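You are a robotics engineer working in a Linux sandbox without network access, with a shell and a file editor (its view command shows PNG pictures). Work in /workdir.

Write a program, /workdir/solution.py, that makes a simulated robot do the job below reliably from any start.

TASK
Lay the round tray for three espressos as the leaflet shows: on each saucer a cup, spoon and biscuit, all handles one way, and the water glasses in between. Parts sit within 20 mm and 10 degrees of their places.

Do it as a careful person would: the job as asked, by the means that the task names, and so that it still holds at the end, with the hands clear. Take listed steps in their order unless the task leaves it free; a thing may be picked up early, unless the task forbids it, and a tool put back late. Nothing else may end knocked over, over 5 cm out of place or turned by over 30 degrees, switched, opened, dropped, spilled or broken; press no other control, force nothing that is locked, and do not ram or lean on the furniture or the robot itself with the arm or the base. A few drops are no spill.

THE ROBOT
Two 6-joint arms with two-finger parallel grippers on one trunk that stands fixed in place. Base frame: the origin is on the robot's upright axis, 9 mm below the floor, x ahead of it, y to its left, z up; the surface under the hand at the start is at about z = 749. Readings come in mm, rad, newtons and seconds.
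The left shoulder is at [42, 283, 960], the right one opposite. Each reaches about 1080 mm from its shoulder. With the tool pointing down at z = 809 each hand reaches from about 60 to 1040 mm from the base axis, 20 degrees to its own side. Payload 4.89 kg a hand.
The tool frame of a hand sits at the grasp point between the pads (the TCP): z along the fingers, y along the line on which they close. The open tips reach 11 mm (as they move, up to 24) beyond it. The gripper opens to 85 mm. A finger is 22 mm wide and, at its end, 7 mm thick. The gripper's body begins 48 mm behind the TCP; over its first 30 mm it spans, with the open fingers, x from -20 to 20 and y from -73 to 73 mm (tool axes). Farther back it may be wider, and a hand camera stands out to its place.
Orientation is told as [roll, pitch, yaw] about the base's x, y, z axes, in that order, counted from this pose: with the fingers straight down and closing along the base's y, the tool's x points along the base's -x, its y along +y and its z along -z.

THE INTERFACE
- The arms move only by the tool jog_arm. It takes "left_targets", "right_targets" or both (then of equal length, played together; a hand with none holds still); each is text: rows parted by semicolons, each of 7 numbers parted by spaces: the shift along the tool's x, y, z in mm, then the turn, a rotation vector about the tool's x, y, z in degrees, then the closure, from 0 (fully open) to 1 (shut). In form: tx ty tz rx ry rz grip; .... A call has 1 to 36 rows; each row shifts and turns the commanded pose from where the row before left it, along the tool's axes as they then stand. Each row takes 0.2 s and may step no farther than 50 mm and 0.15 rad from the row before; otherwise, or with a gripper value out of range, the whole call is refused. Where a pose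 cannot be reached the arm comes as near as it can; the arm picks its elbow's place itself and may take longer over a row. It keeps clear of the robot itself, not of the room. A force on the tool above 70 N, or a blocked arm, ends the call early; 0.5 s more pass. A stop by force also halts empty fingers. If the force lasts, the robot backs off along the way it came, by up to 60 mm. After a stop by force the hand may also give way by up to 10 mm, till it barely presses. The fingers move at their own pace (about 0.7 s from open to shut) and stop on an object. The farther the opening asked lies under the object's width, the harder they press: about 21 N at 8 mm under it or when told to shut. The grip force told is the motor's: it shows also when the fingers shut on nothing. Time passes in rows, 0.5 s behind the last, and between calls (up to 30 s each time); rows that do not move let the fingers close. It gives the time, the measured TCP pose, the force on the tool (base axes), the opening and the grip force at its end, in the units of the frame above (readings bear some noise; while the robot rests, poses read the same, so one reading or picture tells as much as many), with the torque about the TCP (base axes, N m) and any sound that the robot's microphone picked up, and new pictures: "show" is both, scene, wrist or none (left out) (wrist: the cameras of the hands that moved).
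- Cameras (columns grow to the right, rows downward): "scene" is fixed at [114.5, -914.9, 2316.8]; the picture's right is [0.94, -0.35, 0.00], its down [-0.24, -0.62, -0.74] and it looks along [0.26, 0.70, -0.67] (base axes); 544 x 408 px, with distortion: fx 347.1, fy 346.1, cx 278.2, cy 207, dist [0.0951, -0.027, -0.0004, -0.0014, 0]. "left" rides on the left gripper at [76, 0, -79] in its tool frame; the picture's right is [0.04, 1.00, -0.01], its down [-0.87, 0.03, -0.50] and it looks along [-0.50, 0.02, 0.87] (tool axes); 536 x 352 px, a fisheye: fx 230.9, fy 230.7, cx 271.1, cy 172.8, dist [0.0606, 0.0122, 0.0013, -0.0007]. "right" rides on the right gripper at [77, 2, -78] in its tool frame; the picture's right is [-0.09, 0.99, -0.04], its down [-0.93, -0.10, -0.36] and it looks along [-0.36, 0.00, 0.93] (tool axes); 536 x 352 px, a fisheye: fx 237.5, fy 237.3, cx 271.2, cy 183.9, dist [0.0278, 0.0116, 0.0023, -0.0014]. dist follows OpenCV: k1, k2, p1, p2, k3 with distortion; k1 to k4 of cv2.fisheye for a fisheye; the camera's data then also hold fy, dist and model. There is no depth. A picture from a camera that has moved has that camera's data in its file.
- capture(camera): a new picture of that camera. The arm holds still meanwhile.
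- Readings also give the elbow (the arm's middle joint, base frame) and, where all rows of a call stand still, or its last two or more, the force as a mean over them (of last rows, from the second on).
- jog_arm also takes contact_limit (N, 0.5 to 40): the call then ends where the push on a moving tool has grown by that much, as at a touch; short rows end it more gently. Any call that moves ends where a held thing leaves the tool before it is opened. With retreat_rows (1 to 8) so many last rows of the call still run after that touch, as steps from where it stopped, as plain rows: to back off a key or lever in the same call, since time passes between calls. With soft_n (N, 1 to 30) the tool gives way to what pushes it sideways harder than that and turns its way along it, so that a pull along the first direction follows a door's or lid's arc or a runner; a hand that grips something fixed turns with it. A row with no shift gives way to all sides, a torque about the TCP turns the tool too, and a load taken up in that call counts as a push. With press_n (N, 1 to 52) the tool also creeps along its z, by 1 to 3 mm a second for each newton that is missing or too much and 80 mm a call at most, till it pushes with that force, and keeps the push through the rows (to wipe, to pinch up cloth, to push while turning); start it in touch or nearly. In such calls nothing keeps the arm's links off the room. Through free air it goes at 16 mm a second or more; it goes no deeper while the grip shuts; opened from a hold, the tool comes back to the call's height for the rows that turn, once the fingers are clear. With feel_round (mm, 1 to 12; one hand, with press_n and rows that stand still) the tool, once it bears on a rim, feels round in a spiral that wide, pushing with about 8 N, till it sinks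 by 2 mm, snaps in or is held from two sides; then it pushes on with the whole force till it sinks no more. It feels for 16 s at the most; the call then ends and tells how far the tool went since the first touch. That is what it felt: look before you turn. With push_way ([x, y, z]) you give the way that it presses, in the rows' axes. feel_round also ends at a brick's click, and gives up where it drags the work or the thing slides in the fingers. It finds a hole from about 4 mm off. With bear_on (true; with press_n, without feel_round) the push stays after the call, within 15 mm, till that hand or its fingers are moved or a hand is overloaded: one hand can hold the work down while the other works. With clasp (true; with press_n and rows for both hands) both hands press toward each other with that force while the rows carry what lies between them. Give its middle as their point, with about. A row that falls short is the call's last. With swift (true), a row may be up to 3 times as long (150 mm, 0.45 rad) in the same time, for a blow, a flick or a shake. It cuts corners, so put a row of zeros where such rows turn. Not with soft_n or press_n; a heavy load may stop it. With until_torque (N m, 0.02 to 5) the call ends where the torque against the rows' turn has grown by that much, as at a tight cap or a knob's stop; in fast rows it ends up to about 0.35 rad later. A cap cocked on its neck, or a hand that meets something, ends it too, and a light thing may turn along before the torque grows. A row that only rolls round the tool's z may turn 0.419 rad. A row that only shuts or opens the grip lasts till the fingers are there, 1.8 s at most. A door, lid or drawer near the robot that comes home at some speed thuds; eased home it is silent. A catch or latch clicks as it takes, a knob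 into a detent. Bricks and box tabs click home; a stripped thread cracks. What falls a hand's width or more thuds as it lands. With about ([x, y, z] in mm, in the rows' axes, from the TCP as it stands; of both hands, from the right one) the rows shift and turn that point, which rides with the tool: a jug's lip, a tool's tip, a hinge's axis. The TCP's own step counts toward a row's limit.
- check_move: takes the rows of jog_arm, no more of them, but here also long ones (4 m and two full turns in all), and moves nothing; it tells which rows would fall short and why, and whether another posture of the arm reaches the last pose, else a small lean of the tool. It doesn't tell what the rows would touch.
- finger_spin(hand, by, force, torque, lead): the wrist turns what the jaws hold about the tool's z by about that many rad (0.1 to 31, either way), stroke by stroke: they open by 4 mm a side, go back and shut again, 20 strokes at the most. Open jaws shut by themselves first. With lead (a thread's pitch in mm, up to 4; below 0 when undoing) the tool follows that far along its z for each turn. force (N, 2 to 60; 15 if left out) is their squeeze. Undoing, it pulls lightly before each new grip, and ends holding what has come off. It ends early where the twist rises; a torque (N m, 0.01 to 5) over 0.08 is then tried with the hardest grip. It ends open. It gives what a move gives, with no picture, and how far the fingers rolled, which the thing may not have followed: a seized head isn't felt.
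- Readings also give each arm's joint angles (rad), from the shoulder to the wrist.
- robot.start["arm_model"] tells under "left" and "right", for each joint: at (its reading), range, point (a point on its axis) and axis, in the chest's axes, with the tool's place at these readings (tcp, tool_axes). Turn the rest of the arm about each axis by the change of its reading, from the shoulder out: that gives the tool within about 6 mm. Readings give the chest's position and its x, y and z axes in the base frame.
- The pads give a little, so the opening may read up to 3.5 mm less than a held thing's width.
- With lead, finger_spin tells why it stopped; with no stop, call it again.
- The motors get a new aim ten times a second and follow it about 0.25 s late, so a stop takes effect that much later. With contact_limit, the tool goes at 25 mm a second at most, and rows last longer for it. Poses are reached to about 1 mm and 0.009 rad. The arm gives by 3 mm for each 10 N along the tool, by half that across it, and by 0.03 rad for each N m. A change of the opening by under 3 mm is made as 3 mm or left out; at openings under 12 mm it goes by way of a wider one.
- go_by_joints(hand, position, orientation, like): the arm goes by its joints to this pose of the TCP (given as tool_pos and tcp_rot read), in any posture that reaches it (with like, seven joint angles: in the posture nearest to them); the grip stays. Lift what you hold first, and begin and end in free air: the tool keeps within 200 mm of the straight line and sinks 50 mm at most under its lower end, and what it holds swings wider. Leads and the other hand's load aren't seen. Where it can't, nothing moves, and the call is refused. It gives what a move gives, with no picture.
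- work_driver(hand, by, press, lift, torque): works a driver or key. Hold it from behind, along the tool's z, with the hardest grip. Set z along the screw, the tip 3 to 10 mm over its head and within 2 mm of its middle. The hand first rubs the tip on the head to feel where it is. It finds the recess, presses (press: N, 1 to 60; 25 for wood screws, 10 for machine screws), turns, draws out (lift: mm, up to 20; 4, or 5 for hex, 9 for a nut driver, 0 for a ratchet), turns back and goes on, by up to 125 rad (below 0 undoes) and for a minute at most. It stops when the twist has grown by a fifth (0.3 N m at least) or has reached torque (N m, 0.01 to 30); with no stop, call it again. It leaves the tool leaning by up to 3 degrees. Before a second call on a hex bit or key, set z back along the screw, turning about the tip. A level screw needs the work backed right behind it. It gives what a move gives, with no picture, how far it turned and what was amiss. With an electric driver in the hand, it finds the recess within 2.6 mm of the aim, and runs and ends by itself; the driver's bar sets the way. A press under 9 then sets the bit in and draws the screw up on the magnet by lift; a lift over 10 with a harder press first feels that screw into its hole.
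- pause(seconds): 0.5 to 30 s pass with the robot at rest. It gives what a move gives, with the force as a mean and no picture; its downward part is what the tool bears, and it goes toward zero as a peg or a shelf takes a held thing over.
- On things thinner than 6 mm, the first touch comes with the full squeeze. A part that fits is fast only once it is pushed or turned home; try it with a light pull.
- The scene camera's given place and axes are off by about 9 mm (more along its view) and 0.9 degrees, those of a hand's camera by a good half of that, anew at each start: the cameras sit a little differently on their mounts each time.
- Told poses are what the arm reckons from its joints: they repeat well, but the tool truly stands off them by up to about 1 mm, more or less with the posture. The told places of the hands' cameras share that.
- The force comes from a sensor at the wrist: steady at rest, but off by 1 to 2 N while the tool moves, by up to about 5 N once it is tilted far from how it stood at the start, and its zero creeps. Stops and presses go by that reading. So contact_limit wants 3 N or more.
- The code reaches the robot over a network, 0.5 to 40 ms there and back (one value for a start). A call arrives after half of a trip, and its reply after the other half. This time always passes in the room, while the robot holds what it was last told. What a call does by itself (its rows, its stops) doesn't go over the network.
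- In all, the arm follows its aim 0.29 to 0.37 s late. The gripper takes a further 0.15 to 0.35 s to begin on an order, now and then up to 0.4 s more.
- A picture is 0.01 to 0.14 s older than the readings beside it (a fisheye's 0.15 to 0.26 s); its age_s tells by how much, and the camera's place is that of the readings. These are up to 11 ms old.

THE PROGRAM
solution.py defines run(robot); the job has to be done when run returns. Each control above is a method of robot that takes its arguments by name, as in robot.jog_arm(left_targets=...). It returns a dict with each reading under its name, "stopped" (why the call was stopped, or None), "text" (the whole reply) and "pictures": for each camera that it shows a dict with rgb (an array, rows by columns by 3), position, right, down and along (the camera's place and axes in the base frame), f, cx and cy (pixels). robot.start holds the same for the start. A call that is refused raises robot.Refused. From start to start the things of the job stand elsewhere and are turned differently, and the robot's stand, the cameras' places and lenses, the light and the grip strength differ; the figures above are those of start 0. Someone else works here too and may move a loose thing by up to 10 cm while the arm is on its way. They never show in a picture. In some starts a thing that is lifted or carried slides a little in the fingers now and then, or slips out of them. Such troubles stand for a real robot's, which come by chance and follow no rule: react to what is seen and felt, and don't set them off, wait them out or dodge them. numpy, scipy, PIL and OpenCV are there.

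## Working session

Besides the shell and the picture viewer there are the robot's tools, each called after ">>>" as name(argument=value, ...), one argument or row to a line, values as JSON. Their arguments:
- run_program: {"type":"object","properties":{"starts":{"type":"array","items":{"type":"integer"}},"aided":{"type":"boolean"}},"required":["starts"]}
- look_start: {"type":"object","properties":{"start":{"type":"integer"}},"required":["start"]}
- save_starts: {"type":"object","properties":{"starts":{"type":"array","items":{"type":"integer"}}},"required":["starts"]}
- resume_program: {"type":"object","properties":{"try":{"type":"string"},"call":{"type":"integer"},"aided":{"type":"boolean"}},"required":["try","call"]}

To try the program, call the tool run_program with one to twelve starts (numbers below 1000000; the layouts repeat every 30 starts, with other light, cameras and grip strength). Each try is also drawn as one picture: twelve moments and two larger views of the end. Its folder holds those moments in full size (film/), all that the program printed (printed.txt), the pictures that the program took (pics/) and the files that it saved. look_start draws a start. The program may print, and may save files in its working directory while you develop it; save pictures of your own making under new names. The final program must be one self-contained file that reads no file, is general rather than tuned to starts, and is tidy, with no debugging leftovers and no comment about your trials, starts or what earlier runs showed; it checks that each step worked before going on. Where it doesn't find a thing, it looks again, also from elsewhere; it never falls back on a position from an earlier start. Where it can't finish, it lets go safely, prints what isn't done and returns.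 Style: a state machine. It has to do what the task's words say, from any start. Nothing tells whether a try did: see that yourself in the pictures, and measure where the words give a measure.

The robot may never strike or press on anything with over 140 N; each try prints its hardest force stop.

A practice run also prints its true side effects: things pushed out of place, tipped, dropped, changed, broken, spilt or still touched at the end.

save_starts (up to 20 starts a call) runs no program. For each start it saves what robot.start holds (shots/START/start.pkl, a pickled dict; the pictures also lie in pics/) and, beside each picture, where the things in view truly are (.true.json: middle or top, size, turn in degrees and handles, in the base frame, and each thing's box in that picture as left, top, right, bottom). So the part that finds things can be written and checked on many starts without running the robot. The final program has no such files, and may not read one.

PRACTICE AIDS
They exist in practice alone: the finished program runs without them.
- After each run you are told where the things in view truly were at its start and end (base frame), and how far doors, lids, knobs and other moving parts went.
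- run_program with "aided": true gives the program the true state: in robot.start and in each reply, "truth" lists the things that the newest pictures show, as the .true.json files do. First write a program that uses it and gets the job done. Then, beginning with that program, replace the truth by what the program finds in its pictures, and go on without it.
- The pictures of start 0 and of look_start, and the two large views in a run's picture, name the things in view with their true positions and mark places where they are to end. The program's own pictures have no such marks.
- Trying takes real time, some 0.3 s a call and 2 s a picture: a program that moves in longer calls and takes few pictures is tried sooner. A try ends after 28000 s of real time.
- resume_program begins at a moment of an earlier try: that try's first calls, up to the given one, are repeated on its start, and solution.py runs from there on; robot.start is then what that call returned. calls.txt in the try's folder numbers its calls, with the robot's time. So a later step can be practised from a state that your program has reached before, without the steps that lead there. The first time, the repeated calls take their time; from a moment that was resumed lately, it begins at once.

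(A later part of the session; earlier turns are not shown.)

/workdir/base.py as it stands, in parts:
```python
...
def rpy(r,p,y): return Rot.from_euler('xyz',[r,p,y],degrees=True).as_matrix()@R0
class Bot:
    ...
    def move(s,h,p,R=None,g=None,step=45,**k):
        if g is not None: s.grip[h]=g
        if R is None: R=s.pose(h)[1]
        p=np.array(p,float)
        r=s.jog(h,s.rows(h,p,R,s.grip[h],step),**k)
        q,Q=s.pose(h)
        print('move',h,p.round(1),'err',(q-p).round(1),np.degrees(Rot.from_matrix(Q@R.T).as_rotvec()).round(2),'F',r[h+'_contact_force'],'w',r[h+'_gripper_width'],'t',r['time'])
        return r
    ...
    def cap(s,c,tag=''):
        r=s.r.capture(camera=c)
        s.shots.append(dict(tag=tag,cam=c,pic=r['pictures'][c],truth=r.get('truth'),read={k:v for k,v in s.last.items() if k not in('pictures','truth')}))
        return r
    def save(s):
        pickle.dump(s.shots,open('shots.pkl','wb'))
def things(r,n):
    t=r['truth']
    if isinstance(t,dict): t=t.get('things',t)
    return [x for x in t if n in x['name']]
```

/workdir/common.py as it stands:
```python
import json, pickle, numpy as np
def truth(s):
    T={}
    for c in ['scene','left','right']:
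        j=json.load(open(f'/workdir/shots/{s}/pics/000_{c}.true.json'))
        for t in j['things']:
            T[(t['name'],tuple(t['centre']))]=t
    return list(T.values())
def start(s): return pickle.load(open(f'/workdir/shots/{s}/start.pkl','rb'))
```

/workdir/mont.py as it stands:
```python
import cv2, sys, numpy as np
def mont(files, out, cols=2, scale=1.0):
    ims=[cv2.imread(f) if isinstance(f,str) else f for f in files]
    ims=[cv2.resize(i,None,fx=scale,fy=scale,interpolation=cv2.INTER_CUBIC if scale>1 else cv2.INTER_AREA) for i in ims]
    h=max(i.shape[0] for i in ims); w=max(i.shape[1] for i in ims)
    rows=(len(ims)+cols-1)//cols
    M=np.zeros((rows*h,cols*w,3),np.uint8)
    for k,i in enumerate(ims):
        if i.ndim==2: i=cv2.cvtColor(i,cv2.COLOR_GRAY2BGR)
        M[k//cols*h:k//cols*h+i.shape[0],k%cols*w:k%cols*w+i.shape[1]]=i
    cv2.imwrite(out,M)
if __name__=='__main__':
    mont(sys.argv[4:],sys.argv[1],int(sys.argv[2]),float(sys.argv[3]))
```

View /workdir/v/a.png

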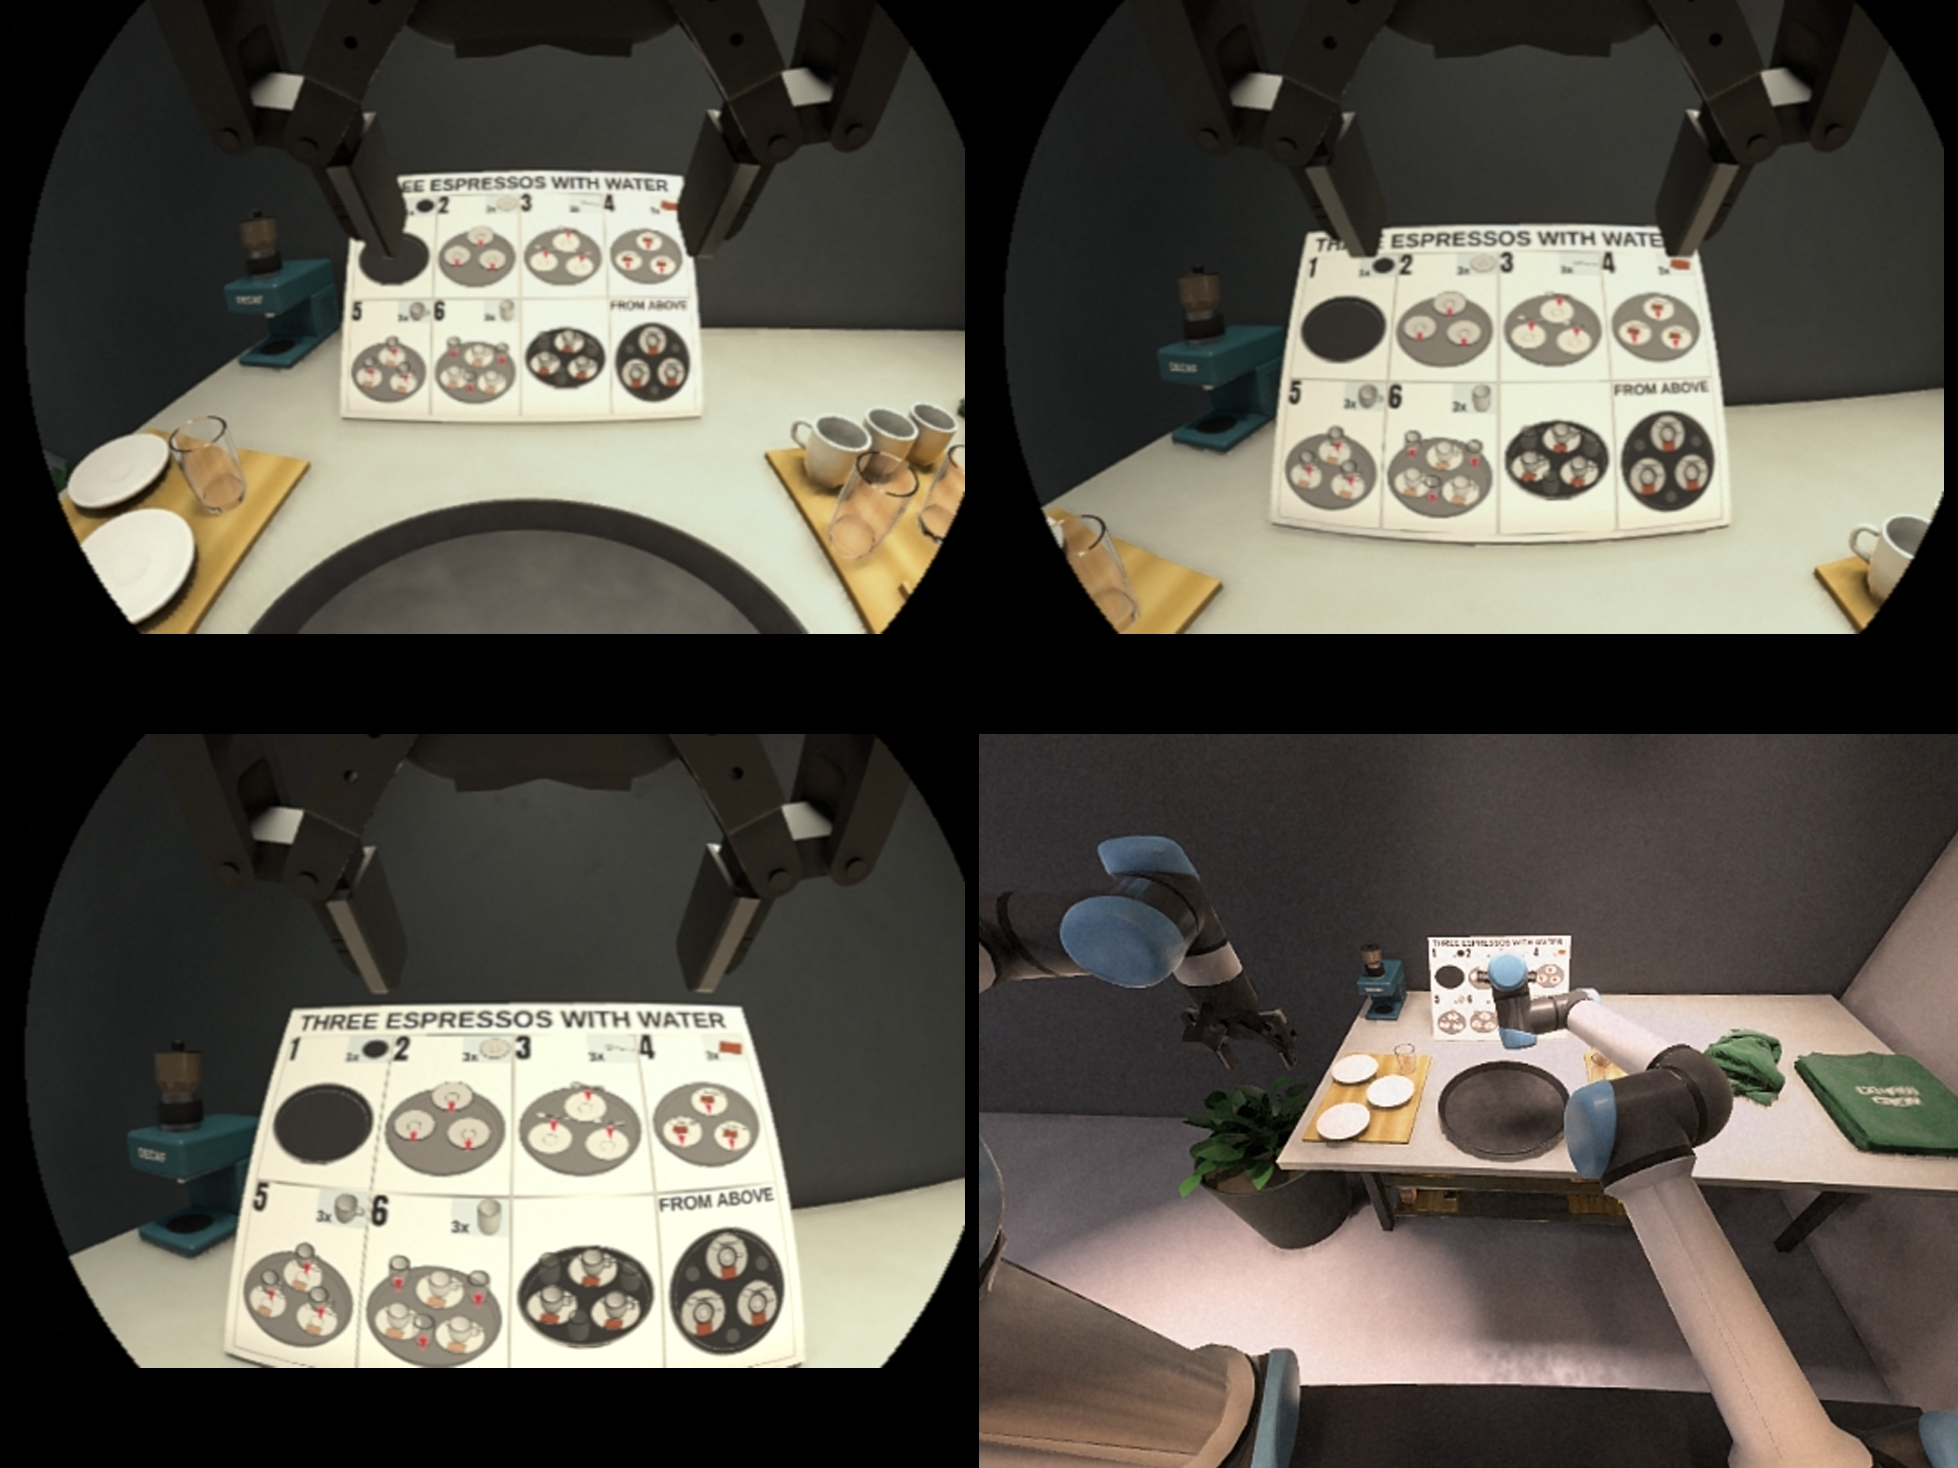

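View /workdir/runs/004_start4/film.png

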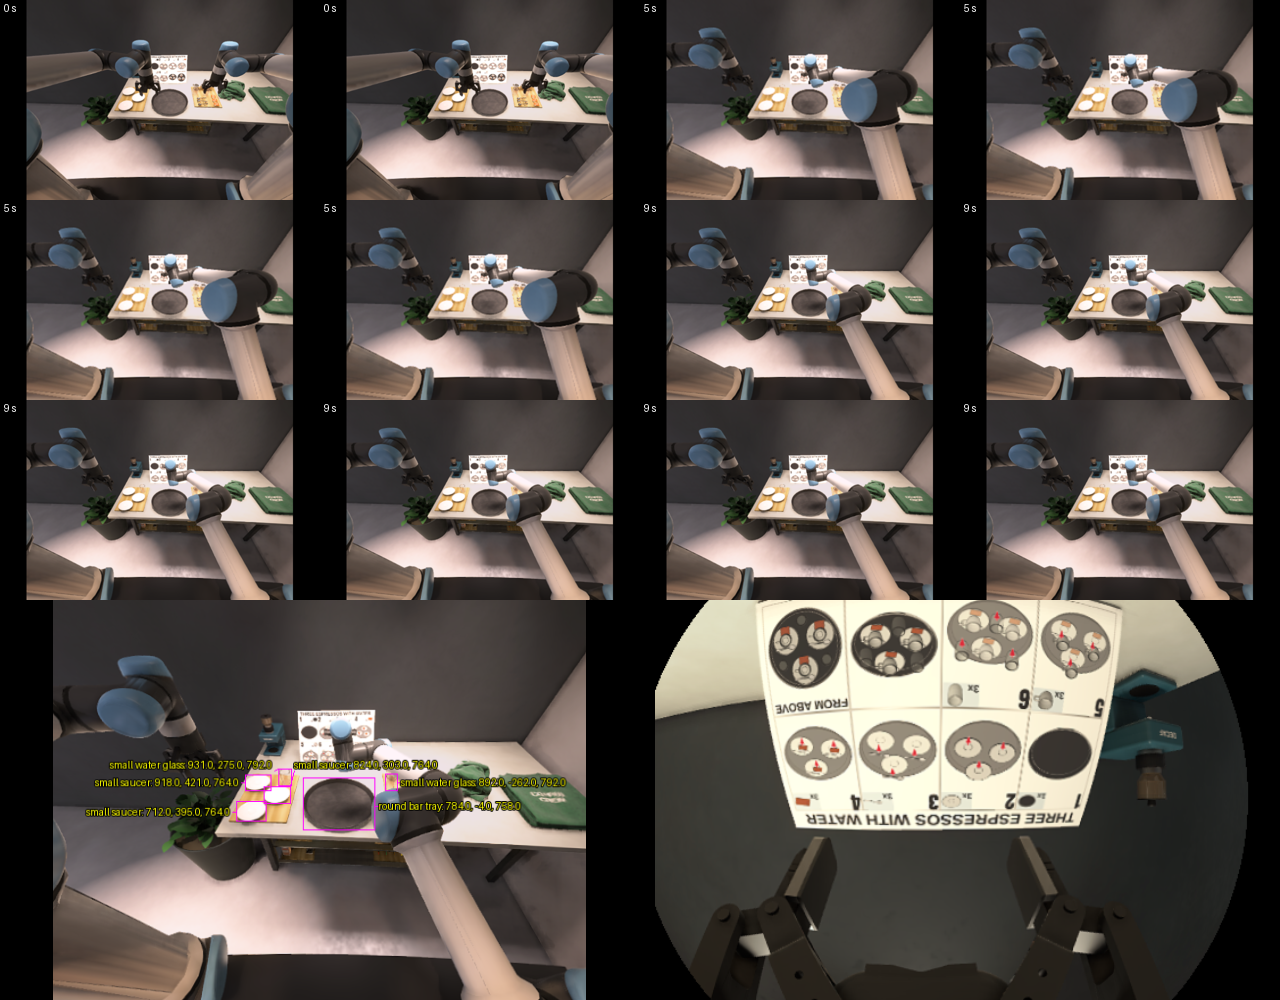

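```bash
cd /workdir; cat >> common.py <<'E'
import cv2, glob
class Cam:
    def __init__(s,p):
        s.p=np.array(p['position'],float); R=np.stack([p['right'],p['down'],p['along']],1).astype(float)
        u,_,vt=np.linalg.svd(R); s.R=u@vt
        s.f=np.array([p['f'],p['fy']]); s.c=np.array([p['cx'],p['cy']]); s.k=np.array(p['dist']); s.rgb=p['rgb']
    def proj(s,P):
        q=(np.asarray(P,float)-s.p)@s.R
        r=np.hypot(q[...,0],q[...,1])+1e-12; t=np.arctan2(r,q[...,2]); k=s.k; t2=t*t
        d=t*(1+t2*(k[0]+t2*(k[1]+t2*(k[2]+t2*k[3]))))
        return q[...,:2]*(d/r)[...,None]*s.f+s.c
    def ray(s,uv):
        m=(np.asarray(uv,float)-s.c)/s.f; d=np.linalg.norm(m,axis=-1)+1e-12; t=d.copy(); k=s.k
        for _ in range(20):
            t2=t*t; t=d/(1+t2*(k[0]+t2*(k[1]+t2*(k[2]+t2*k[3]))))
        return np.concatenate([m*(np.sin(t)/d)[...,None],np.cos(t)[...,None]],-1)@s.R.T
    def sample(s,P,interp=cv2.INTER_CUBIC):
        uv=s.proj(P).astype(np.float32)
        return cv2.remap(s.rgb,uv[...,0],uv[...,1],interp)
def tri(cams,uvs):
    A=np.zeros((3,3));b=np.zeros(3)
    for c,uv in zip(cams,uvs):
        d=c.ray(uv); M=np.eye(3)-np.outer(d,d); A+=M; b+=M@c.p
    return np.linalg.solve(A,b)
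def shots(run):
    return pickle.load(open(glob.glob(f'/workdir/runs/{run:03d}_*/shots.pkl')[0],'rb'))
np.set_printoptions(precision=2,suppress=True,linewidth=200)
from mont import mont
E
python3 - <<'E'
from common import *
S=shots(4); C=[Cam(s['pic']) for s in S[:3]]
def px(k,x,y):
    x-=k%2*979; y-=k//2*734
    return np.array([535.5-x/1.8,351.5-y/1.8])
print(tri(C,[px(0,341,416),px(1,1270,524),px(2,224,1356)]))
print(tri(C[:2],[px(0,702,415),px(1,1730,523)]))
print(tri([C[0],C[2]],[px(0,682,176),px(2,740,1006)]))
print(tri([C[1],C[2]],[px(1,1308,228),px(2,292,1009)]))
print(tri(C,[px(0,653,362),px(1,1668,461),px(2,728,1291)]))
print(tri(C,[px(0,566,358),px(1,1557,459),px(2,586,1296)]))
E
```

```text
[1084.45  209.83  757.66]
[1110.65 -206.67  748.89]
[1260.81 -202.55 1014.16]
[1244.94  223.83 1016.16]
[1143.77 -146.17  802.47]
[1143.69  -42.92  808.46]
```

```bash
cd /workdir; cat base.py > solution.py; cat >> solution.py <<'E'
def run(robot):
    b=Bot(robot)
    h='right'
    b.move('left',[550,500,1080])
    b.move(h,[900,-150,1000],rpy(0,-55,0))
    R=rpy(0,-55,0); n=np.array([-.866,0,.5]); up=np.array([.5,0,.866])
    off=R@np.array([77.4,-1.5,-78.1])
    P=np.array([1138,-150,808.])
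    for dy,du,d in [(0,-10,140),(0,-15,115),(8,-12,112),(-8,-18,112),(3,-20,112),(105,-15,115),(110,-12,115),(210,-15,120),(315,-15,125),(210,125,120),(105,125,115),(0,125,115)]:
        cam=P+[0,dy,0]+up*du+n*d
        b.move(h,cam-off,R,step=25); robot.pause(seconds=.5); b.cap(h)
    b.save()
E
```

```text
(no output)
```

>>> run_program(
  starts=[4],
  aided=true,
)

```text
start 4: the program ran to its end; ended at 29 s after 38 calls; force stops 0; side effects: none; picture: runs/005_start4/film.png
truly, at the start (base frame, mm): round bar tray middle [784.0, -4.0, 758.0], turned -112.0 degrees; small saucer middle [712.0, 395.0, 764.0], turned -135.0 degrees; demitasse cup middle [982.0, -278.0, 782.0], turned 32.0 degrees; demitasse spoon middle [739.0, -312.0, 767.0], turned 104.0 degrees; wrapped ginger biscuit middle [736.0, -430.0, 767.0], turned 89.0 degrees; small water glass middle [892.0, -262.0, 792.0], turned 147.0 degrees; small saucer middle [824.0, 303.0, 764.0], turned -172.0 degrees; demitasse cup middle [983.0, -363.0, 782.0], turned -41.0 degrees; demitasse spoon middle [779.0, -312.0, 767.0], turned 89.0 degrees; wrapped ginger biscuit middle [790.0, -431.0, 767.0], turned 89.0 degrees; small water glass middle [877.0, -364.0, 792.0], turned -166.0 degrees; small saucer middle [918.0, 421.0, 764.0], turned -179.0 degrees; demitasse cup middle [974.0, -438.0, 782.0], turned -85.0 degrees; demitasse spoon middle [819.0, -314.0, 767.0], turned 101.0 degrees; wrapped ginger biscuit middle [844.0, -433.0, 767.0], turned 177.0 degrees; small water glass middle [931.0, 275.0, 792.0], turned -45.0 degrees
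truly, at the end (base frame, mm): round bar tray middle [784.0, -4.0, 758.0], turned -112.0 degrees; small saucer middle [712.0, 395.0, 764.0], turned -135.0 degrees; demitasse cup middle [982.0, -278.0, 782.0], turned 32.0 degrees; demitasse spoon middle [739.0, -312.0, 767.0], turned 104.0 degrees; wrapped ginger biscuit middle [736.0, -430.0, 767.0], turned 89.0 degrees; small water glass middle [892.0, -262.0, 792.0], turned 147.0 degrees; small saucer middle [824.0, 303.0, 764.0], turned -172.0 degrees; demitasse cup middle [983.0, -363.0, 782.0], turned -41.0 degrees; demitasse spoon middle [779.0, -312.0, 767.0], turned 89.0 degrees; wrapped ginger biscuit middle [790.0, -431.0, 767.0], turned 89.0 degrees; small water glass middle [877.0, -364.0, 792.0], turned -166.0 degrees; small saucer middle [918.0, 421.0, 764.0], turned -179.0 degrees; demitasse cup middle [974.0, -438.0, 782.0], turned -85.0 degrees; demitasse spoon middle [819.0, -314.0, 767.0], turned 101.0 degrees; wrapped ginger biscuit middle [844.0, -433.0, 767.0], turned 177.0 degrees; small water glass middle [931.0, 275.0, 792.0], turned -45.0 degrees
move left [ 550.  500. 1080.] err [-1.3  1.  -0.3] [-0.17  0.   -0.11] F [0.1, -0.1, 0.1] w 85.3 t 2.5
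move right [ 900. -150. 1000.] err [-0.8  1.1 -0.2] [ 0.17  0.22 -0.28] F [0.6, 1.6, -0.7] w 85.3 t 4.7
move right [1120.1 -148.5  887.9] err [-19.7   0.3  10.7] [-0.33 -0.24  0.33] F [1.0, 1.5, -0.7] w 85.3 t 7.3
move right [1139.3 -148.5  871.1] err [-38.8   0.3  26.6] [-0.32 -0.35  0.33] F [0.8, 1.1, -0.8] w 85.3 t 9.2
move right [1143.4 -140.5  872.2] err [-42.9  -7.7  25.6] [-0.32 -0.35  0.33] F [0.7, 1.0, -0.5] w 85.3 t 11.0
move right [1140.4 -156.5  867. ] err [-39.1   7.2  28.3] [-0.26 -0.35  0.43] F [0.7, 1.5, -0.7] w 85.3 t 12.8
move right [1139.4 -145.5  865.3] err [-38.3  -3.7  29.3] [-0.32 -0.35  0.33] F [0.9, 0.9, -1.2] w 85.3 t 14.7
move right [1139.3  -43.5  871.1] err [ -38.7 -104.7   23.5] [-0.32 -0.35  0.33] F [0.9, 1.1, -0.9] w 85.3 t 16.5
move right [1140.8  -38.5  873.7] err [ -39.9 -108.7   20.9] [ 0.16 -0.29  0.35] F [0.8, 1.4, -0.5] w 85.3 t 18.4
move right [1135.    61.5  873.6] err [ -35.  -206.6   20.4] [ 0.16 -0.29  0.35] F [1.1, 1.7, -0.8] w 85.3 t 20.2
move right [1130.6  166.5  876.1] err [ -31.4 -308.6   17.4] [ 0.16 -0.29  0.35] F [0.7, 0.7, -1.6] w 85.3 t 22.1
move right [1205.    61.5  994.9] err [-106.  -202.6  -99.8] [ 0.16 -0.29  0.35] F [0.7, 1.1, -1.4] w 85.3 t 23.9
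move right [1209.3  -43.5  992.4] err [-110.3  -97.6  -97.2] [ 0.16 -0.29  0.35] F [0.2, 0.9, -1.2] w 85.3 t 25.7
move right [1209.3 -148.5  992.4] err [-110.5    7.3  -96.3] [ 0.16 -0.29  0.35] F [0.4, 0.9, -1.4] w 85.3 t 27.6
```

```bash
cd /workdir; cat > kin.py <<'E'
from common import *
from scipy.spatial.transform import Rotation as Rot
R0=np.diag([-1.,1,-1])
def rpy(r,p,y): return Rot.from_euler('xyz',[r,p,y],degrees=True).as_matrix()@R0
class Arm:
    def __init__(s,m):
        s.at=np.array(m['at']); s.rng=np.array(m['range']); s.pt=np.array(m['point'])+[0,0,960]; s.ax=np.array(m['axis']); s.tcp=np.array(m['tcp'])+[0,0,960]; s.T=np.array(m['tool_axes']).T
    def fk(s,q):
        R=np.eye(3); t=np.zeros(3); P=[];A=[]
        for i in range(7):
            P.append(R@s.pt[i]+t); A.append(R@s.ax[i])
            Ri=Rot.from_rotvec(s.ax[i]*(q[i]-s.at[i])).as_matrix()
            t=t+R@(s.pt[i]-Ri@s.pt[i]); R=R@Ri
        return R@s.tcp+t,R@s.T,np.array(P),np.array(A)
    def ik(s,p,Rt,q=None):
        q=s.at.copy() if q is None else q.copy()
        for it in range(100):
            x,R,P,A=s.fk(q)
            e=np.r_[p-x,300*Rot.from_matrix(Rt@R.T).as_rotvec()]
            if np.linalg.norm(e)<.05: break
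            J=np.r_[np.cross(A,x-P).T,300*A.T]
            d=J.T@np.linalg.solve(J@J.T+100*np.eye(6),e)
            q=np.clip(q+d*min(1,.3/np.abs(d).max()),s.rng[:,0],s.rng[:,1])
        return q,np.linalg.norm(e)
E
python3 - <<'E'
from kin import *
S=shots(5)
print(S[1]['read']['text']); print(S[6]['read']['text'])
A=Arm(start(0)['arm_model']['right'])
q=np.array(S[1]['read']['right_joint angles']); print(A.fk(q))
for pitch in [0,-10,-20,-30,-45,-60,-75,-90]:
  o=[]
  for y in [300,150,0,-150,-300,-450,-620]:
    lo,hi=600,1300
    for i in range(9):
        m=(lo+hi)/2
        if A.ik(np.array([m,y,800.]),rpy(0,pitch,0))[1]<1: lo=m
        else: hi=m
    o.append(int(lo))
  print(pitch,o)
mont([s['pic']['rgb'][::-1,::-1,::-1].copy() for s in S[:1]],'v/a.png',1,3)
E
```

```text
time: 9.2
left_tool_pos: [549.5, 500.6, 1079.8]
left_tcp_rot: [0.0, 0.0, 0.0]
left_contact_force: [0.0, -0.4, 0.0]
left_ft_torque: [0.06, -0.01, -0.01]
left_gripper_width: 85.3
left_gripper_force: 0.0
left_joint angles: [-0.436, -0.021, 0.0, 1.754, 1.733, 1.571, -0.438]
left_elbow: [54.9, 410.1, 1385.0]
right_tool_pos: [1100.5, -148.2, 897.7]
right_tcp_rot: [-0.01, -0.966, 0.014]
right_contact_force: [0.8, 1.1, -0.8]
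right_ft_torque: [-0.06, 0.02, -0.13]
right_gripper_width: 85.3
right_gripper_force: 0.0
right_joint angles: [0.161, 1.559, 0.0, 0.044, 2.56, 1.702, 0.084]
right_elbow: [478.0, -345.0, 965.9]
right hand out of reach, approached as far as the arm can: row 1 (row 1: joint 3 at its end (1 is at the shoulder); short by 23.0 mm and 0.0 rad)
right joints allow a turn about the tool's z of: [2.967, -3.142]
chest position: [0.1, 0.0, 959.9]
chest axes: [[1.0, 0.0, 0.0], [0.0, 1.0, 0.0], [0.0, 0.0, 1.0]]
head pan, tilt: [0.012, 0.782]
time: 18.4
left_tool_pos: [549.5, 500.6, 1079.8]
left_tcp_rot: [0.0, 0.0, 0.0]
left_contact_force: [-0.1, -0.2, 0.0]
left_ft_torque: [0.03, -0.03, -0.01]
left_gripper_width: 85.3
left_gripper_force: 0.1
left_joint angles: [-0.436, -0.021, 0.0, 1.754, 1.733, 1.571, -0.438]
left_elbow: [54.9, 410.1, 1385.0]
right_tool_pos: [1100.9, -147.2, 894.6]
right_tcp_rot: [0.005, -0.965, 0.002]
right_contact_force: [0.8, 1.4, -0.5]
right_ft_torque: [-0.08, 0.05, -0.16]
right_gripper_width: 85.3
right_gripper_force: 0.0
right_joint angles: [0.159, 1.573, 0.0, 0.021, 2.553, 1.696, 0.091]
right_elbow: [478.0, -346.0, 958.9]
right hand out of reach, approached as far as the arm can: row 1 (row 1: joint 3 at its end (1 is at the shoulder); short by 23.0 mm and 0.0 rad)
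right joints allow a turn about the tool's z of: [2.967, -3.142]
chest position: [0.1, 0.0, 959.9]
chest axes: [[1.0, 0.0, 0.0], [0.0, 1.0, 0.0], [0.0, 0.0, 1.0]]
head pan, tilt: [0.012, 0.782]
(array([1100.2 , -147.43,  895.81]), array([[-0.57, -0.01,  0.82],
       [-0.01,  1.  ,  0.  ],
       [-0.82, -0.01, -0.57]]), array([[  60.  , -420.  ,  960.  ],
       [  37.86, -283.77,  960.  ],
       [  37.86, -283.77,  960.  ],
       [ 478.35, -344.98,  964.91],
       [ 865.04, -282.15,  952.25],
       [ 844.7 , -156.85,  952.26],
       [ 983.62, -147.49,  976.89]]), array([[ 0.  ,  0.  ,  1.  ],
       [-0.16,  0.99,  0.  ],
       [ 0.  ,  0.  ,  0.  ],
       [-0.16,  0.99,  0.  ],
       [ 0.16, -0.99, -0.  ],
       [-0.57, -0.09, -0.82],
       [ 0.82,  0.  , -0.57]]))
0 [635, 784, 880, 941, 974, 981, 959]
-10 [679, 826, 922, 984, 1016, 1023, 1001]
-20 [718, 865, 960, 1021, 1053, 1062, 1040]
-30 [750, 898, 992, 1052, 1085, 1093, 1073]
-45 [781, 928, 1023, 1085, 1118, 1126, 1105]
-60 [779, 932, 1030, 1093, 1127, 1137, 1116]
-75 [732, 903, 1011, 1078, 1114, 1123, 1101]
-90 [616, 841, 965, 1038, 1078, 1086, 1060]
```

View /workdir/v/a.png

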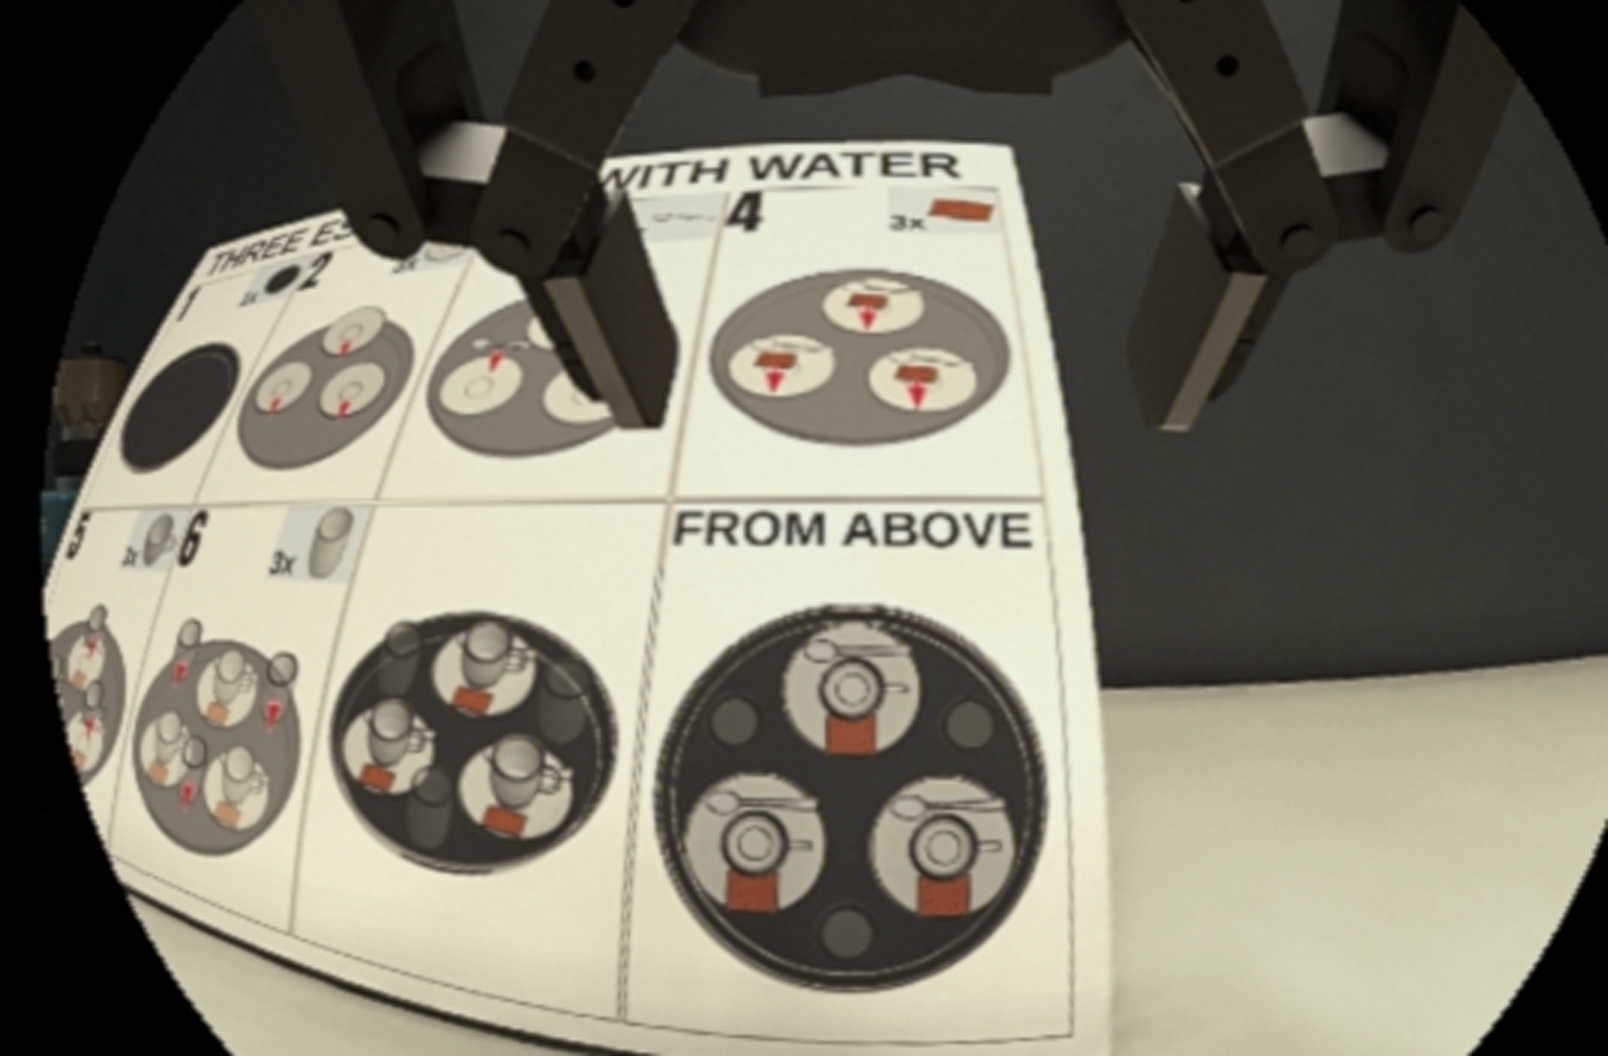

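```bash
cd /workdir; python3 - <<'E'
from common import *
S=shots(5); C=[Cam(s['pic']) for s in S]
def px(x,y): return np.array([535.5-x/3,351.5-y/3])
n=np.array([-.866,-.04,.5]); n/=np.linalg.norm(n); rt=np.cross([0,0,1],n); rt/=np.linalg.norm(rt); up=np.cross(n,rt); print(rt,up)
P=np.array([1138,-150,808.])
g=np.arange(-75,75,.125); U,V=np.meshgrid(g,-g)
G=P+U[...,None]*rt+V[...,None]*up
ims=[c.sample(G).astype(np.float32) for c in C]
acc=ims[0].copy()
for im in ims[1:]:
    H=np.eye(3,dtype=np.float32)
    m=np.zeros(im.shape[:2],np.uint8); m[200:1000,200:1000]=1
    _,H=cv2.findTransformECC(ims[0].mean(2),im.mean(2),H,cv2.MOTION_HOMOGRAPHY,(3,100,1e-6),m,9)
    acc+=cv2.warpPerspective(im,H,im.shape[:2],flags=cv2.WARP_INVERSE_MAP|cv2.INTER_CUBIC)
acc/=len(ims)
acc=acc+1.2*(acc-cv2.GaussianBlur(acc,(0,0),6))
cv2.imwrite('v/plan.png',acc.clip(0,255)[...,::-1].astype(np.uint8))
E
```

```text
[ 0.05 -1.    0.  ] [0.5  0.02 0.87]
```

View /workdir/v/plan.png

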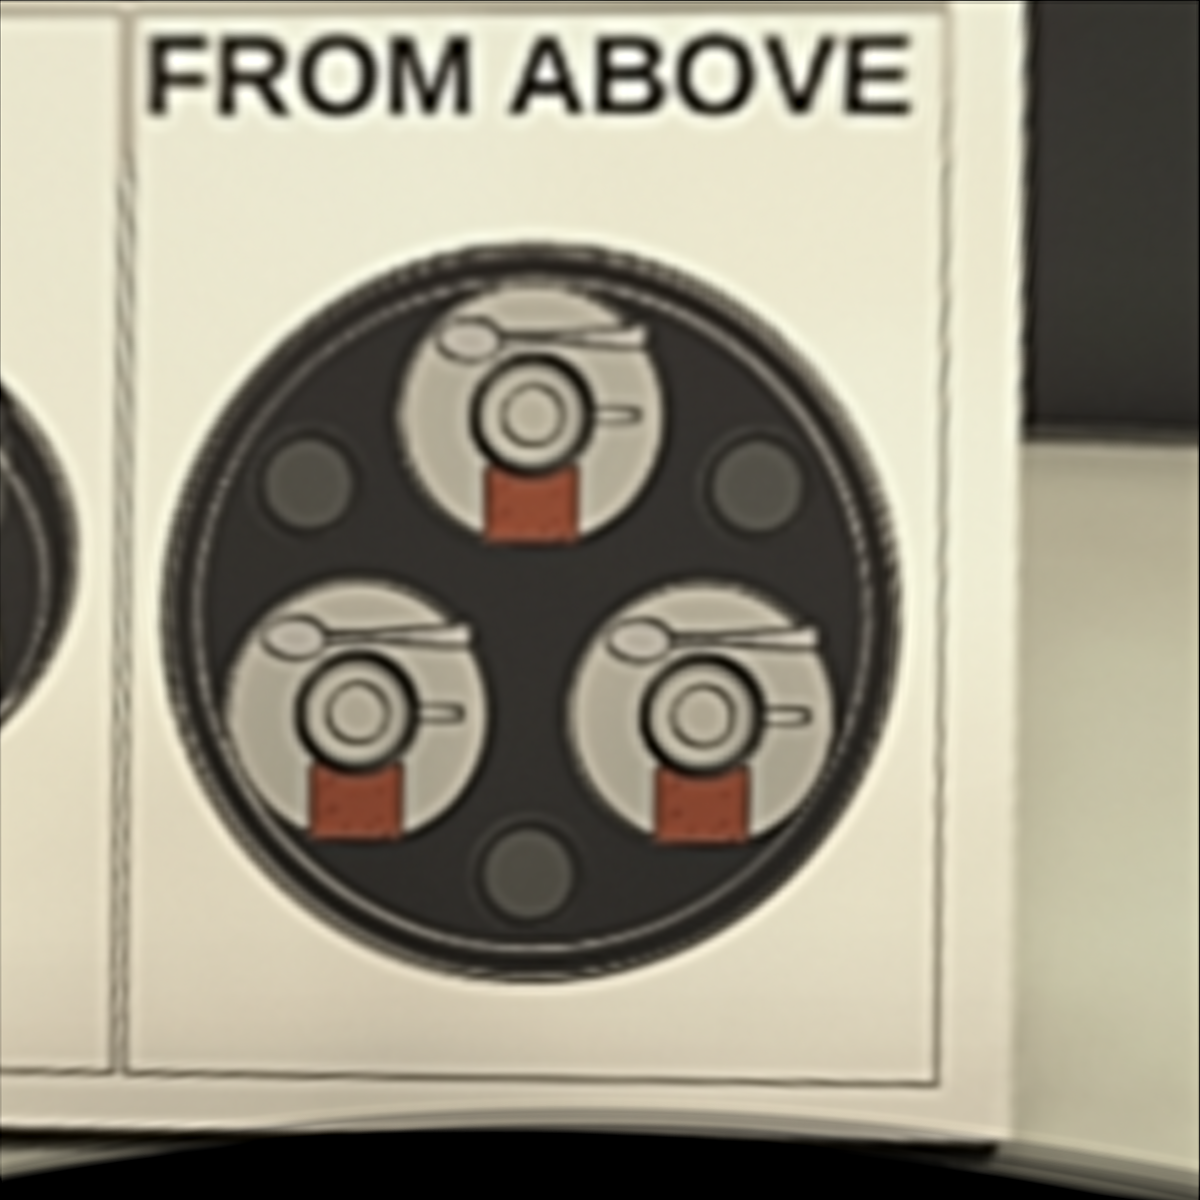

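```bash
cd /workdir
cat base.py > solution.py; cat >> solution.py <<'E'
def run(robot):
    b=Bot(robot)
    def look(h,p,R):
        b.move(h,p,R); robot.pause(seconds=.5); b.cap(h)
    mean=lambda n:np.mean([t['centre'] for t in things(robot.start,n)],0)
    h='right'
    look(h,mean('spoon')+[50,0,100],rpy(0,0,0))
    look(h,mean('spoon')+[-20,0,40],rpy(0,0,0))
    look(h,mean('biscuit')+[10,0,40],rpy(0,0,0))
    look(h,mean('biscuit')+[-10,50,50],rpy(0,-40,0))
    b.move(h,mean('biscuit')+[-10,50,150],rpy(0,-20,0))
    look(h,mean('cup')+[20,0,110],rpy(0,-20,0))
    look(h,mean('cup')+[-20,0,110],rpy(0,-20,0)@Rot.from_euler('z',90,degrees=True).as_matrix())
    look(h,mean('cup')+[-50,0,110],rpy(0,-20,0)@Rot.from_euler('z',160,degrees=True).as_matrix())
    h='left'
    look(h,mean('saucer')+[50,0,170],rpy(0,0,0))
    s=np.array(things(robot.start,'saucer')[0]['centre'])
    look(h,s+[50,0,60],rpy(0,0,0))
    look(h,s+[-80,0,40],rpy(0,-45,0))
    look(h,s+[-90,0,30],rpy(0,-60,0))
    b.save()
E
```

```text
(no output)
```

>>> run_program(
  starts=[4,2],
  aided=true,
)

```text
start 4: the program ran to its end; ended at 36 s after 34 calls; force stops 0; side effects: none; picture: runs/006_start4/film.png
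truly, at the start (base frame, mm): round bar tray middle [784.0, -4.0, 758.0], turned -112.0 degrees; small saucer middle [712.0, 395.0, 764.0], turned -135.0 degrees; demitasse cup middle [982.0, -278.0, 782.0], turned 32.0 degrees; demitasse spoon middle [739.0, -312.0, 767.0], turned 104.0 degrees; wrapped ginger biscuit middle [736.0, -430.0, 767.0], turned 89.0 degrees; small water glass middle [892.0, -262.0, 792.0], turned 147.0 degrees; small saucer middle [824.0, 303.0, 764.0], turned -172.0 degrees; demitasse cup middle [983.0, -363.0, 782.0], turned -41.0 degrees; demitasse spoon middle [779.0, -312.0, 767.0], turned 89.0 degrees; wrapped ginger biscuit middle [790.0, -431.0, 767.0], turned 89.0 degrees; small water glass middle [877.0, -364.0, 792.0], turned -166.0 degrees; small saucer middle [918.0, 421.0, 764.0], turned -179.0 degrees; demitasse cup middle [974.0, -438.0, 782.0], turned -85.0 degrees; demitasse spoon middle [819.0, -314.0, 767.0], turned 101.0 degrees; wrapped ginger biscuit middle [844.0, -433.0, 767.0], turned 177.0 degrees; small water glass middle [931.0, 275.0, 792.0], turned -45.0 degrees
truly, at the end (base frame, mm): round bar tray middle [784.0, -4.0, 758.0], turned -112.0 degrees; small saucer middle [712.0, 395.0, 764.0], turned -135.0 degrees; demitasse cup middle [982.0, -278.0, 782.0], turned 32.0 degrees; demitasse spoon middle [739.0, -312.0, 767.0], turned 104.0 degrees; wrapped ginger biscuit middle [736.0, -430.0, 767.0], turned 89.0 degrees; small water glass middle [892.0, -262.0, 792.0], turned 147.0 degrees; small saucer middle [824.0, 303.0, 764.0], turned -172.0 degrees; demitasse cup middle [983.0, -363.0, 782.0], turned -41.0 degrees; demitasse spoon middle [779.0, -312.0, 767.0], turned 89.0 degrees; wrapped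 ginger biscuit middle [790.0, -431.0, 767.0], turned 89.0 degrees; small water glass middle [877.0, -364.0, 792.0], turned -166.0 degrees; small saucer middle [918.0, 421.0, 764.0], turned -179.0 degrees; demitasse cup middle [974.0, -438.0, 782.0], turned -85.0 degrees; demitasse spoon middle [819.0, -314.0, 767.0], turned 101.0 degrees; wrapped ginger biscuit middle [844.0, -433.0, 767.0], turned 177.0 degrees; small water glass middle [931.0, 275.0, 792.0], turned -45.0 degrees
move right [ 829.  -312.7  867. ] err [-0.4 -0.3  0.3] [ 0.11  0.23 -0.  ] F [0.1, 0.0, 0.1] w 85.3 t 2.0
move right [ 759.  -312.7  807. ] err [ 0.  -0.3 -0.4] [-0.34 -0.23 -0.  ] F [0.1, -0.7, -0.3] w 85.3 t 4.4
move right [ 800.  -431.3  807. ] err [ 1.2  1.6 -0.7] [ 0.06 -0.17  0.  ] F [0.0, 0.1, 0.0] w 85.3 t 7.5
move right [ 780.  -381.3  817. ] err [-0.1 -0.9  0.5] [0.18 0.01 0.03] F [0.7, 0.3, -0.8] w 85.3 t 11.0
move right [ 780.  -381.3  917. ] err [-0.1  0.3 -0.5] [-0.    0.18  0.11] F [0.2, 0.0, -0.2] w 85.3 t 13.2
move right [ 999.7 -359.7  892. ] err [-0.6 -1.5  1.1] [-0.    0.12  0.11] F [0.1, 0.3, -0.4] w 85.3 t 15.7
move right [ 959.7 -359.7  892. ] err [ 1.2  1.  -1.5] [-0.11 -0.11 -0.18] F [0.0, 0.4, 0.0] w 85.3 t 20.7
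move right [ 929.7 -359.7  892. ] err [-0.7  0.3 -0.1] [ 0.11 -0.01 -0.02] F [0.4, 0.1, 0.1] w 85.3 t 24.1
move left [868. 373. 934.] err [-0.1  0.   0.2] [-0.06  0.11  0.  ] F [0.1, 0.0, 0.5] w 85.3 t 27.8
move left [762. 395. 824.] err [-0.1 -0.3 -0.9] [ 0.   -0.11  0.  ] F [0.1, -0.1, 0.2] w 85.3 t 30.2
move left [632. 395. 804.] err [-0.1  0.4  0.6] [0.12 0.02 0.12] F [-0.1, -0.2, 0.3] w 85.3 t 33.0
move left [622. 395. 794.] err [0.5 0.1 0.2] [ 0.    0.07 -0.11] F [0.7, -0.3, 0.6] w 85.3 t 35.1

start 2: the program ran to its end; ended at 34 s after 34 calls; force stops 0; side effects: none; picture: runs/006_start2/film.png
truly, at the start (base frame, mm): round bar tray middle [776.0, -1.0, 759.0], turned -83.0 degrees; small saucer middle [755.0, 383.0, 765.0], turned -32.0 degrees; demitasse cup middle [985.0, -203.0, 781.0], turned -68.0 degrees; demitasse spoon middle [736.0, -283.0, 768.0], turned 100.0 degrees; wrapped ginger biscuit middle [759.0, -409.0, 769.0], turned 99.0 degrees; small water glass middle [894.0, -189.0, 790.0], turned -172.0 degrees; small saucer middle [832.0, 257.0, 765.0], turned 79.0 degrees; demitasse cup middle [998.0, -283.0, 781.0], turned 47.0 degrees; demitasse spoon middle [781.0, -274.0, 768.0], turned 100.0 degrees; wrapped ginger biscuit middle [819.0, -398.0, 769.0], turned -79.0 degrees; small water glass middle [899.0, -283.0, 790.0], turned -53.0 degrees; small saucer middle [936.0, 381.0, 765.0], turned 175.0 degrees; demitasse cup middle [1035.0, -357.0, 781.0], turned -83.0 degrees; demitasse spoon middle [826.0, -266.0, 768.0], turned 100.0 degrees; wrapped ginger biscuit middle [880.0, -387.0, 769.0], turned 16.0 degrees; small water glass middle [931.0, 260.0, 791.0], turned 9.0 degrees
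truly, at the end (base frame, mm): round bar tray middle [776.0, -1.0, 759.0], turned -83.0 degrees; small saucer middle [755.0, 383.0, 765.0], turned -32.0 degrees; demitasse cup middle [985.0, -203.0, 781.0], turned -68.0 degrees; demitasse spoon middle [736.0, -283.0, 768.0], turned 100.0 degrees; small water glass middle [894.0, -189.0, 790.0], turned -172.0 degrees; small saucer middle [832.0, 257.0, 765.0], turned 79.0 degrees; demitasse cup middle [998.0, -283.0, 781.0], turned 47.0 degrees; demitasse spoon middle [781.0, -274.0, 768.0], turned 100.0 degrees; wrapped ginger biscuit middle [819.0, -398.0, 769.0], turned -79.0 degrees; small water glass middle [899.0, -283.0, 790.0], turned -53.0 degrees; small saucer middle [936.0, 381.0, 765.0], turned 175.0 degrees; demitasse cup middle [1035.0, -357.0, 781.0], turned -83.0 degrees; demitasse spoon middle [826.0, -266.0, 768.0], turned 100.0 degrees; wrapped ginger biscuit middle [880.0, -387.0, 769.0], turned 16.0 degrees; small water glass middle [931.0, 260.0, 791.0], turned 9.0 degrees; beech board middle [889.0, -306.0, 756.0], turned -80.0 degrees
move right [ 831.  -274.3  868. ] err [ 0.3  0.  -0.9] [-0.11  0.23  0.  ] F [0.1, 0.4, 0.3] w 85.2 t 2.3
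move right [ 761.  -274.3  808. ] err [ 0.3 -0.3  0.4] [ 0.   -0.23  0.  ] F [0.1, 0.2, -0.3] w 85.2 t 4.7
move right [ 829.3 -398.   809. ] err [-0.2  0.4 -0.3] [ 0.06 -0.11  0.  ] F [-0.7, -0.1, -0.7] w 85.2 t 7.2
move right [ 809.3 -348.   819. ] err [-0.1 -0.5  0.2] [ 0.13  0.12 -0.06] F [1.2, 0.0, 0.3] w 85.2 t 9.9
move right [ 809.3 -348.   919. ] err [0.2 0.3 0.5] [-0.   -0.11 -0.11] F [1.0, 0.8, -0.4] w 85.2 t 12.2
move right [1026. -281.  891.] err [ 0.   0.5 -1.5] [ 0.    0.   -0.11] F [0.8, 1.0, -0.6] w 85.2 t 14.2
move right [ 986. -281.  891.] err [-0.8  0.   1.6] [-0.    0.    0.27] F [1.0, 0.3, -0.9] w 85.2 t 18.3
move right [ 956. -281.  891.] err [ 0.1  0.1 -0.4] [-0.23 -0.02 -0.07] F [0.5, 0.5, -0.6] w 85.2 t 21.8
move left [891.  340.3 935. ] err [-0.7  0.2  0.3] [-0.11  0.11 -0.06] F [-0.2, 0.6, 0.3] w 85.2 t 25.4
move left [805. 383. 825.] err [ 0.8  0.6 -0.1] [-0.11 -0.11 -0.06] F [-0.1, -0.1, -0.4] w 85.2 t 27.9
move left [675. 383. 805.] err [-0.8 -0.9  0.7] [0.28 0.08 0.17] F [0.1, -0.2, -0.9] w 85.2 t 30.9
move left [665. 383. 795.] err [ 1.1  0.5 -0.7] [-0.11  0.13 -0.2 ] F [-1.0, -0.1, -0.2] w 85.2 t 33.0
```

```bash
cd /workdir; ls runs; python3 - <<'E'
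from common import *
S=shots(6)
mont([s['pic']['rgb'][::-1,::-1,::-1].copy() for s in S[1:7]],'v/a.png',2,1.7)
S=shots(7)
mont([s['pic']['rgb'][::-1,::-1,::-1].copy() for s in S[7:]+[S[2],S[6]]],'v/b.png',2,1.7)
E
```

```text
003_start4
004_start4
005_start4
006_start2
006_start4Traceback (most recent call last):
  File "<stdin>", line 4, in <module>
  File "/workdir/common.py", line 35, in shots
    return pickle.load(open(glob.glob(f'/workdir/runs/{run:03d}_*/shots.pkl')[0],'rb'))
                            ~~~~~~~~~~~~~~~~~~~~~~~~~~~~~~~~~~~~~~~~~~~~~~~~~^^^
IndexError: list index out of range
```

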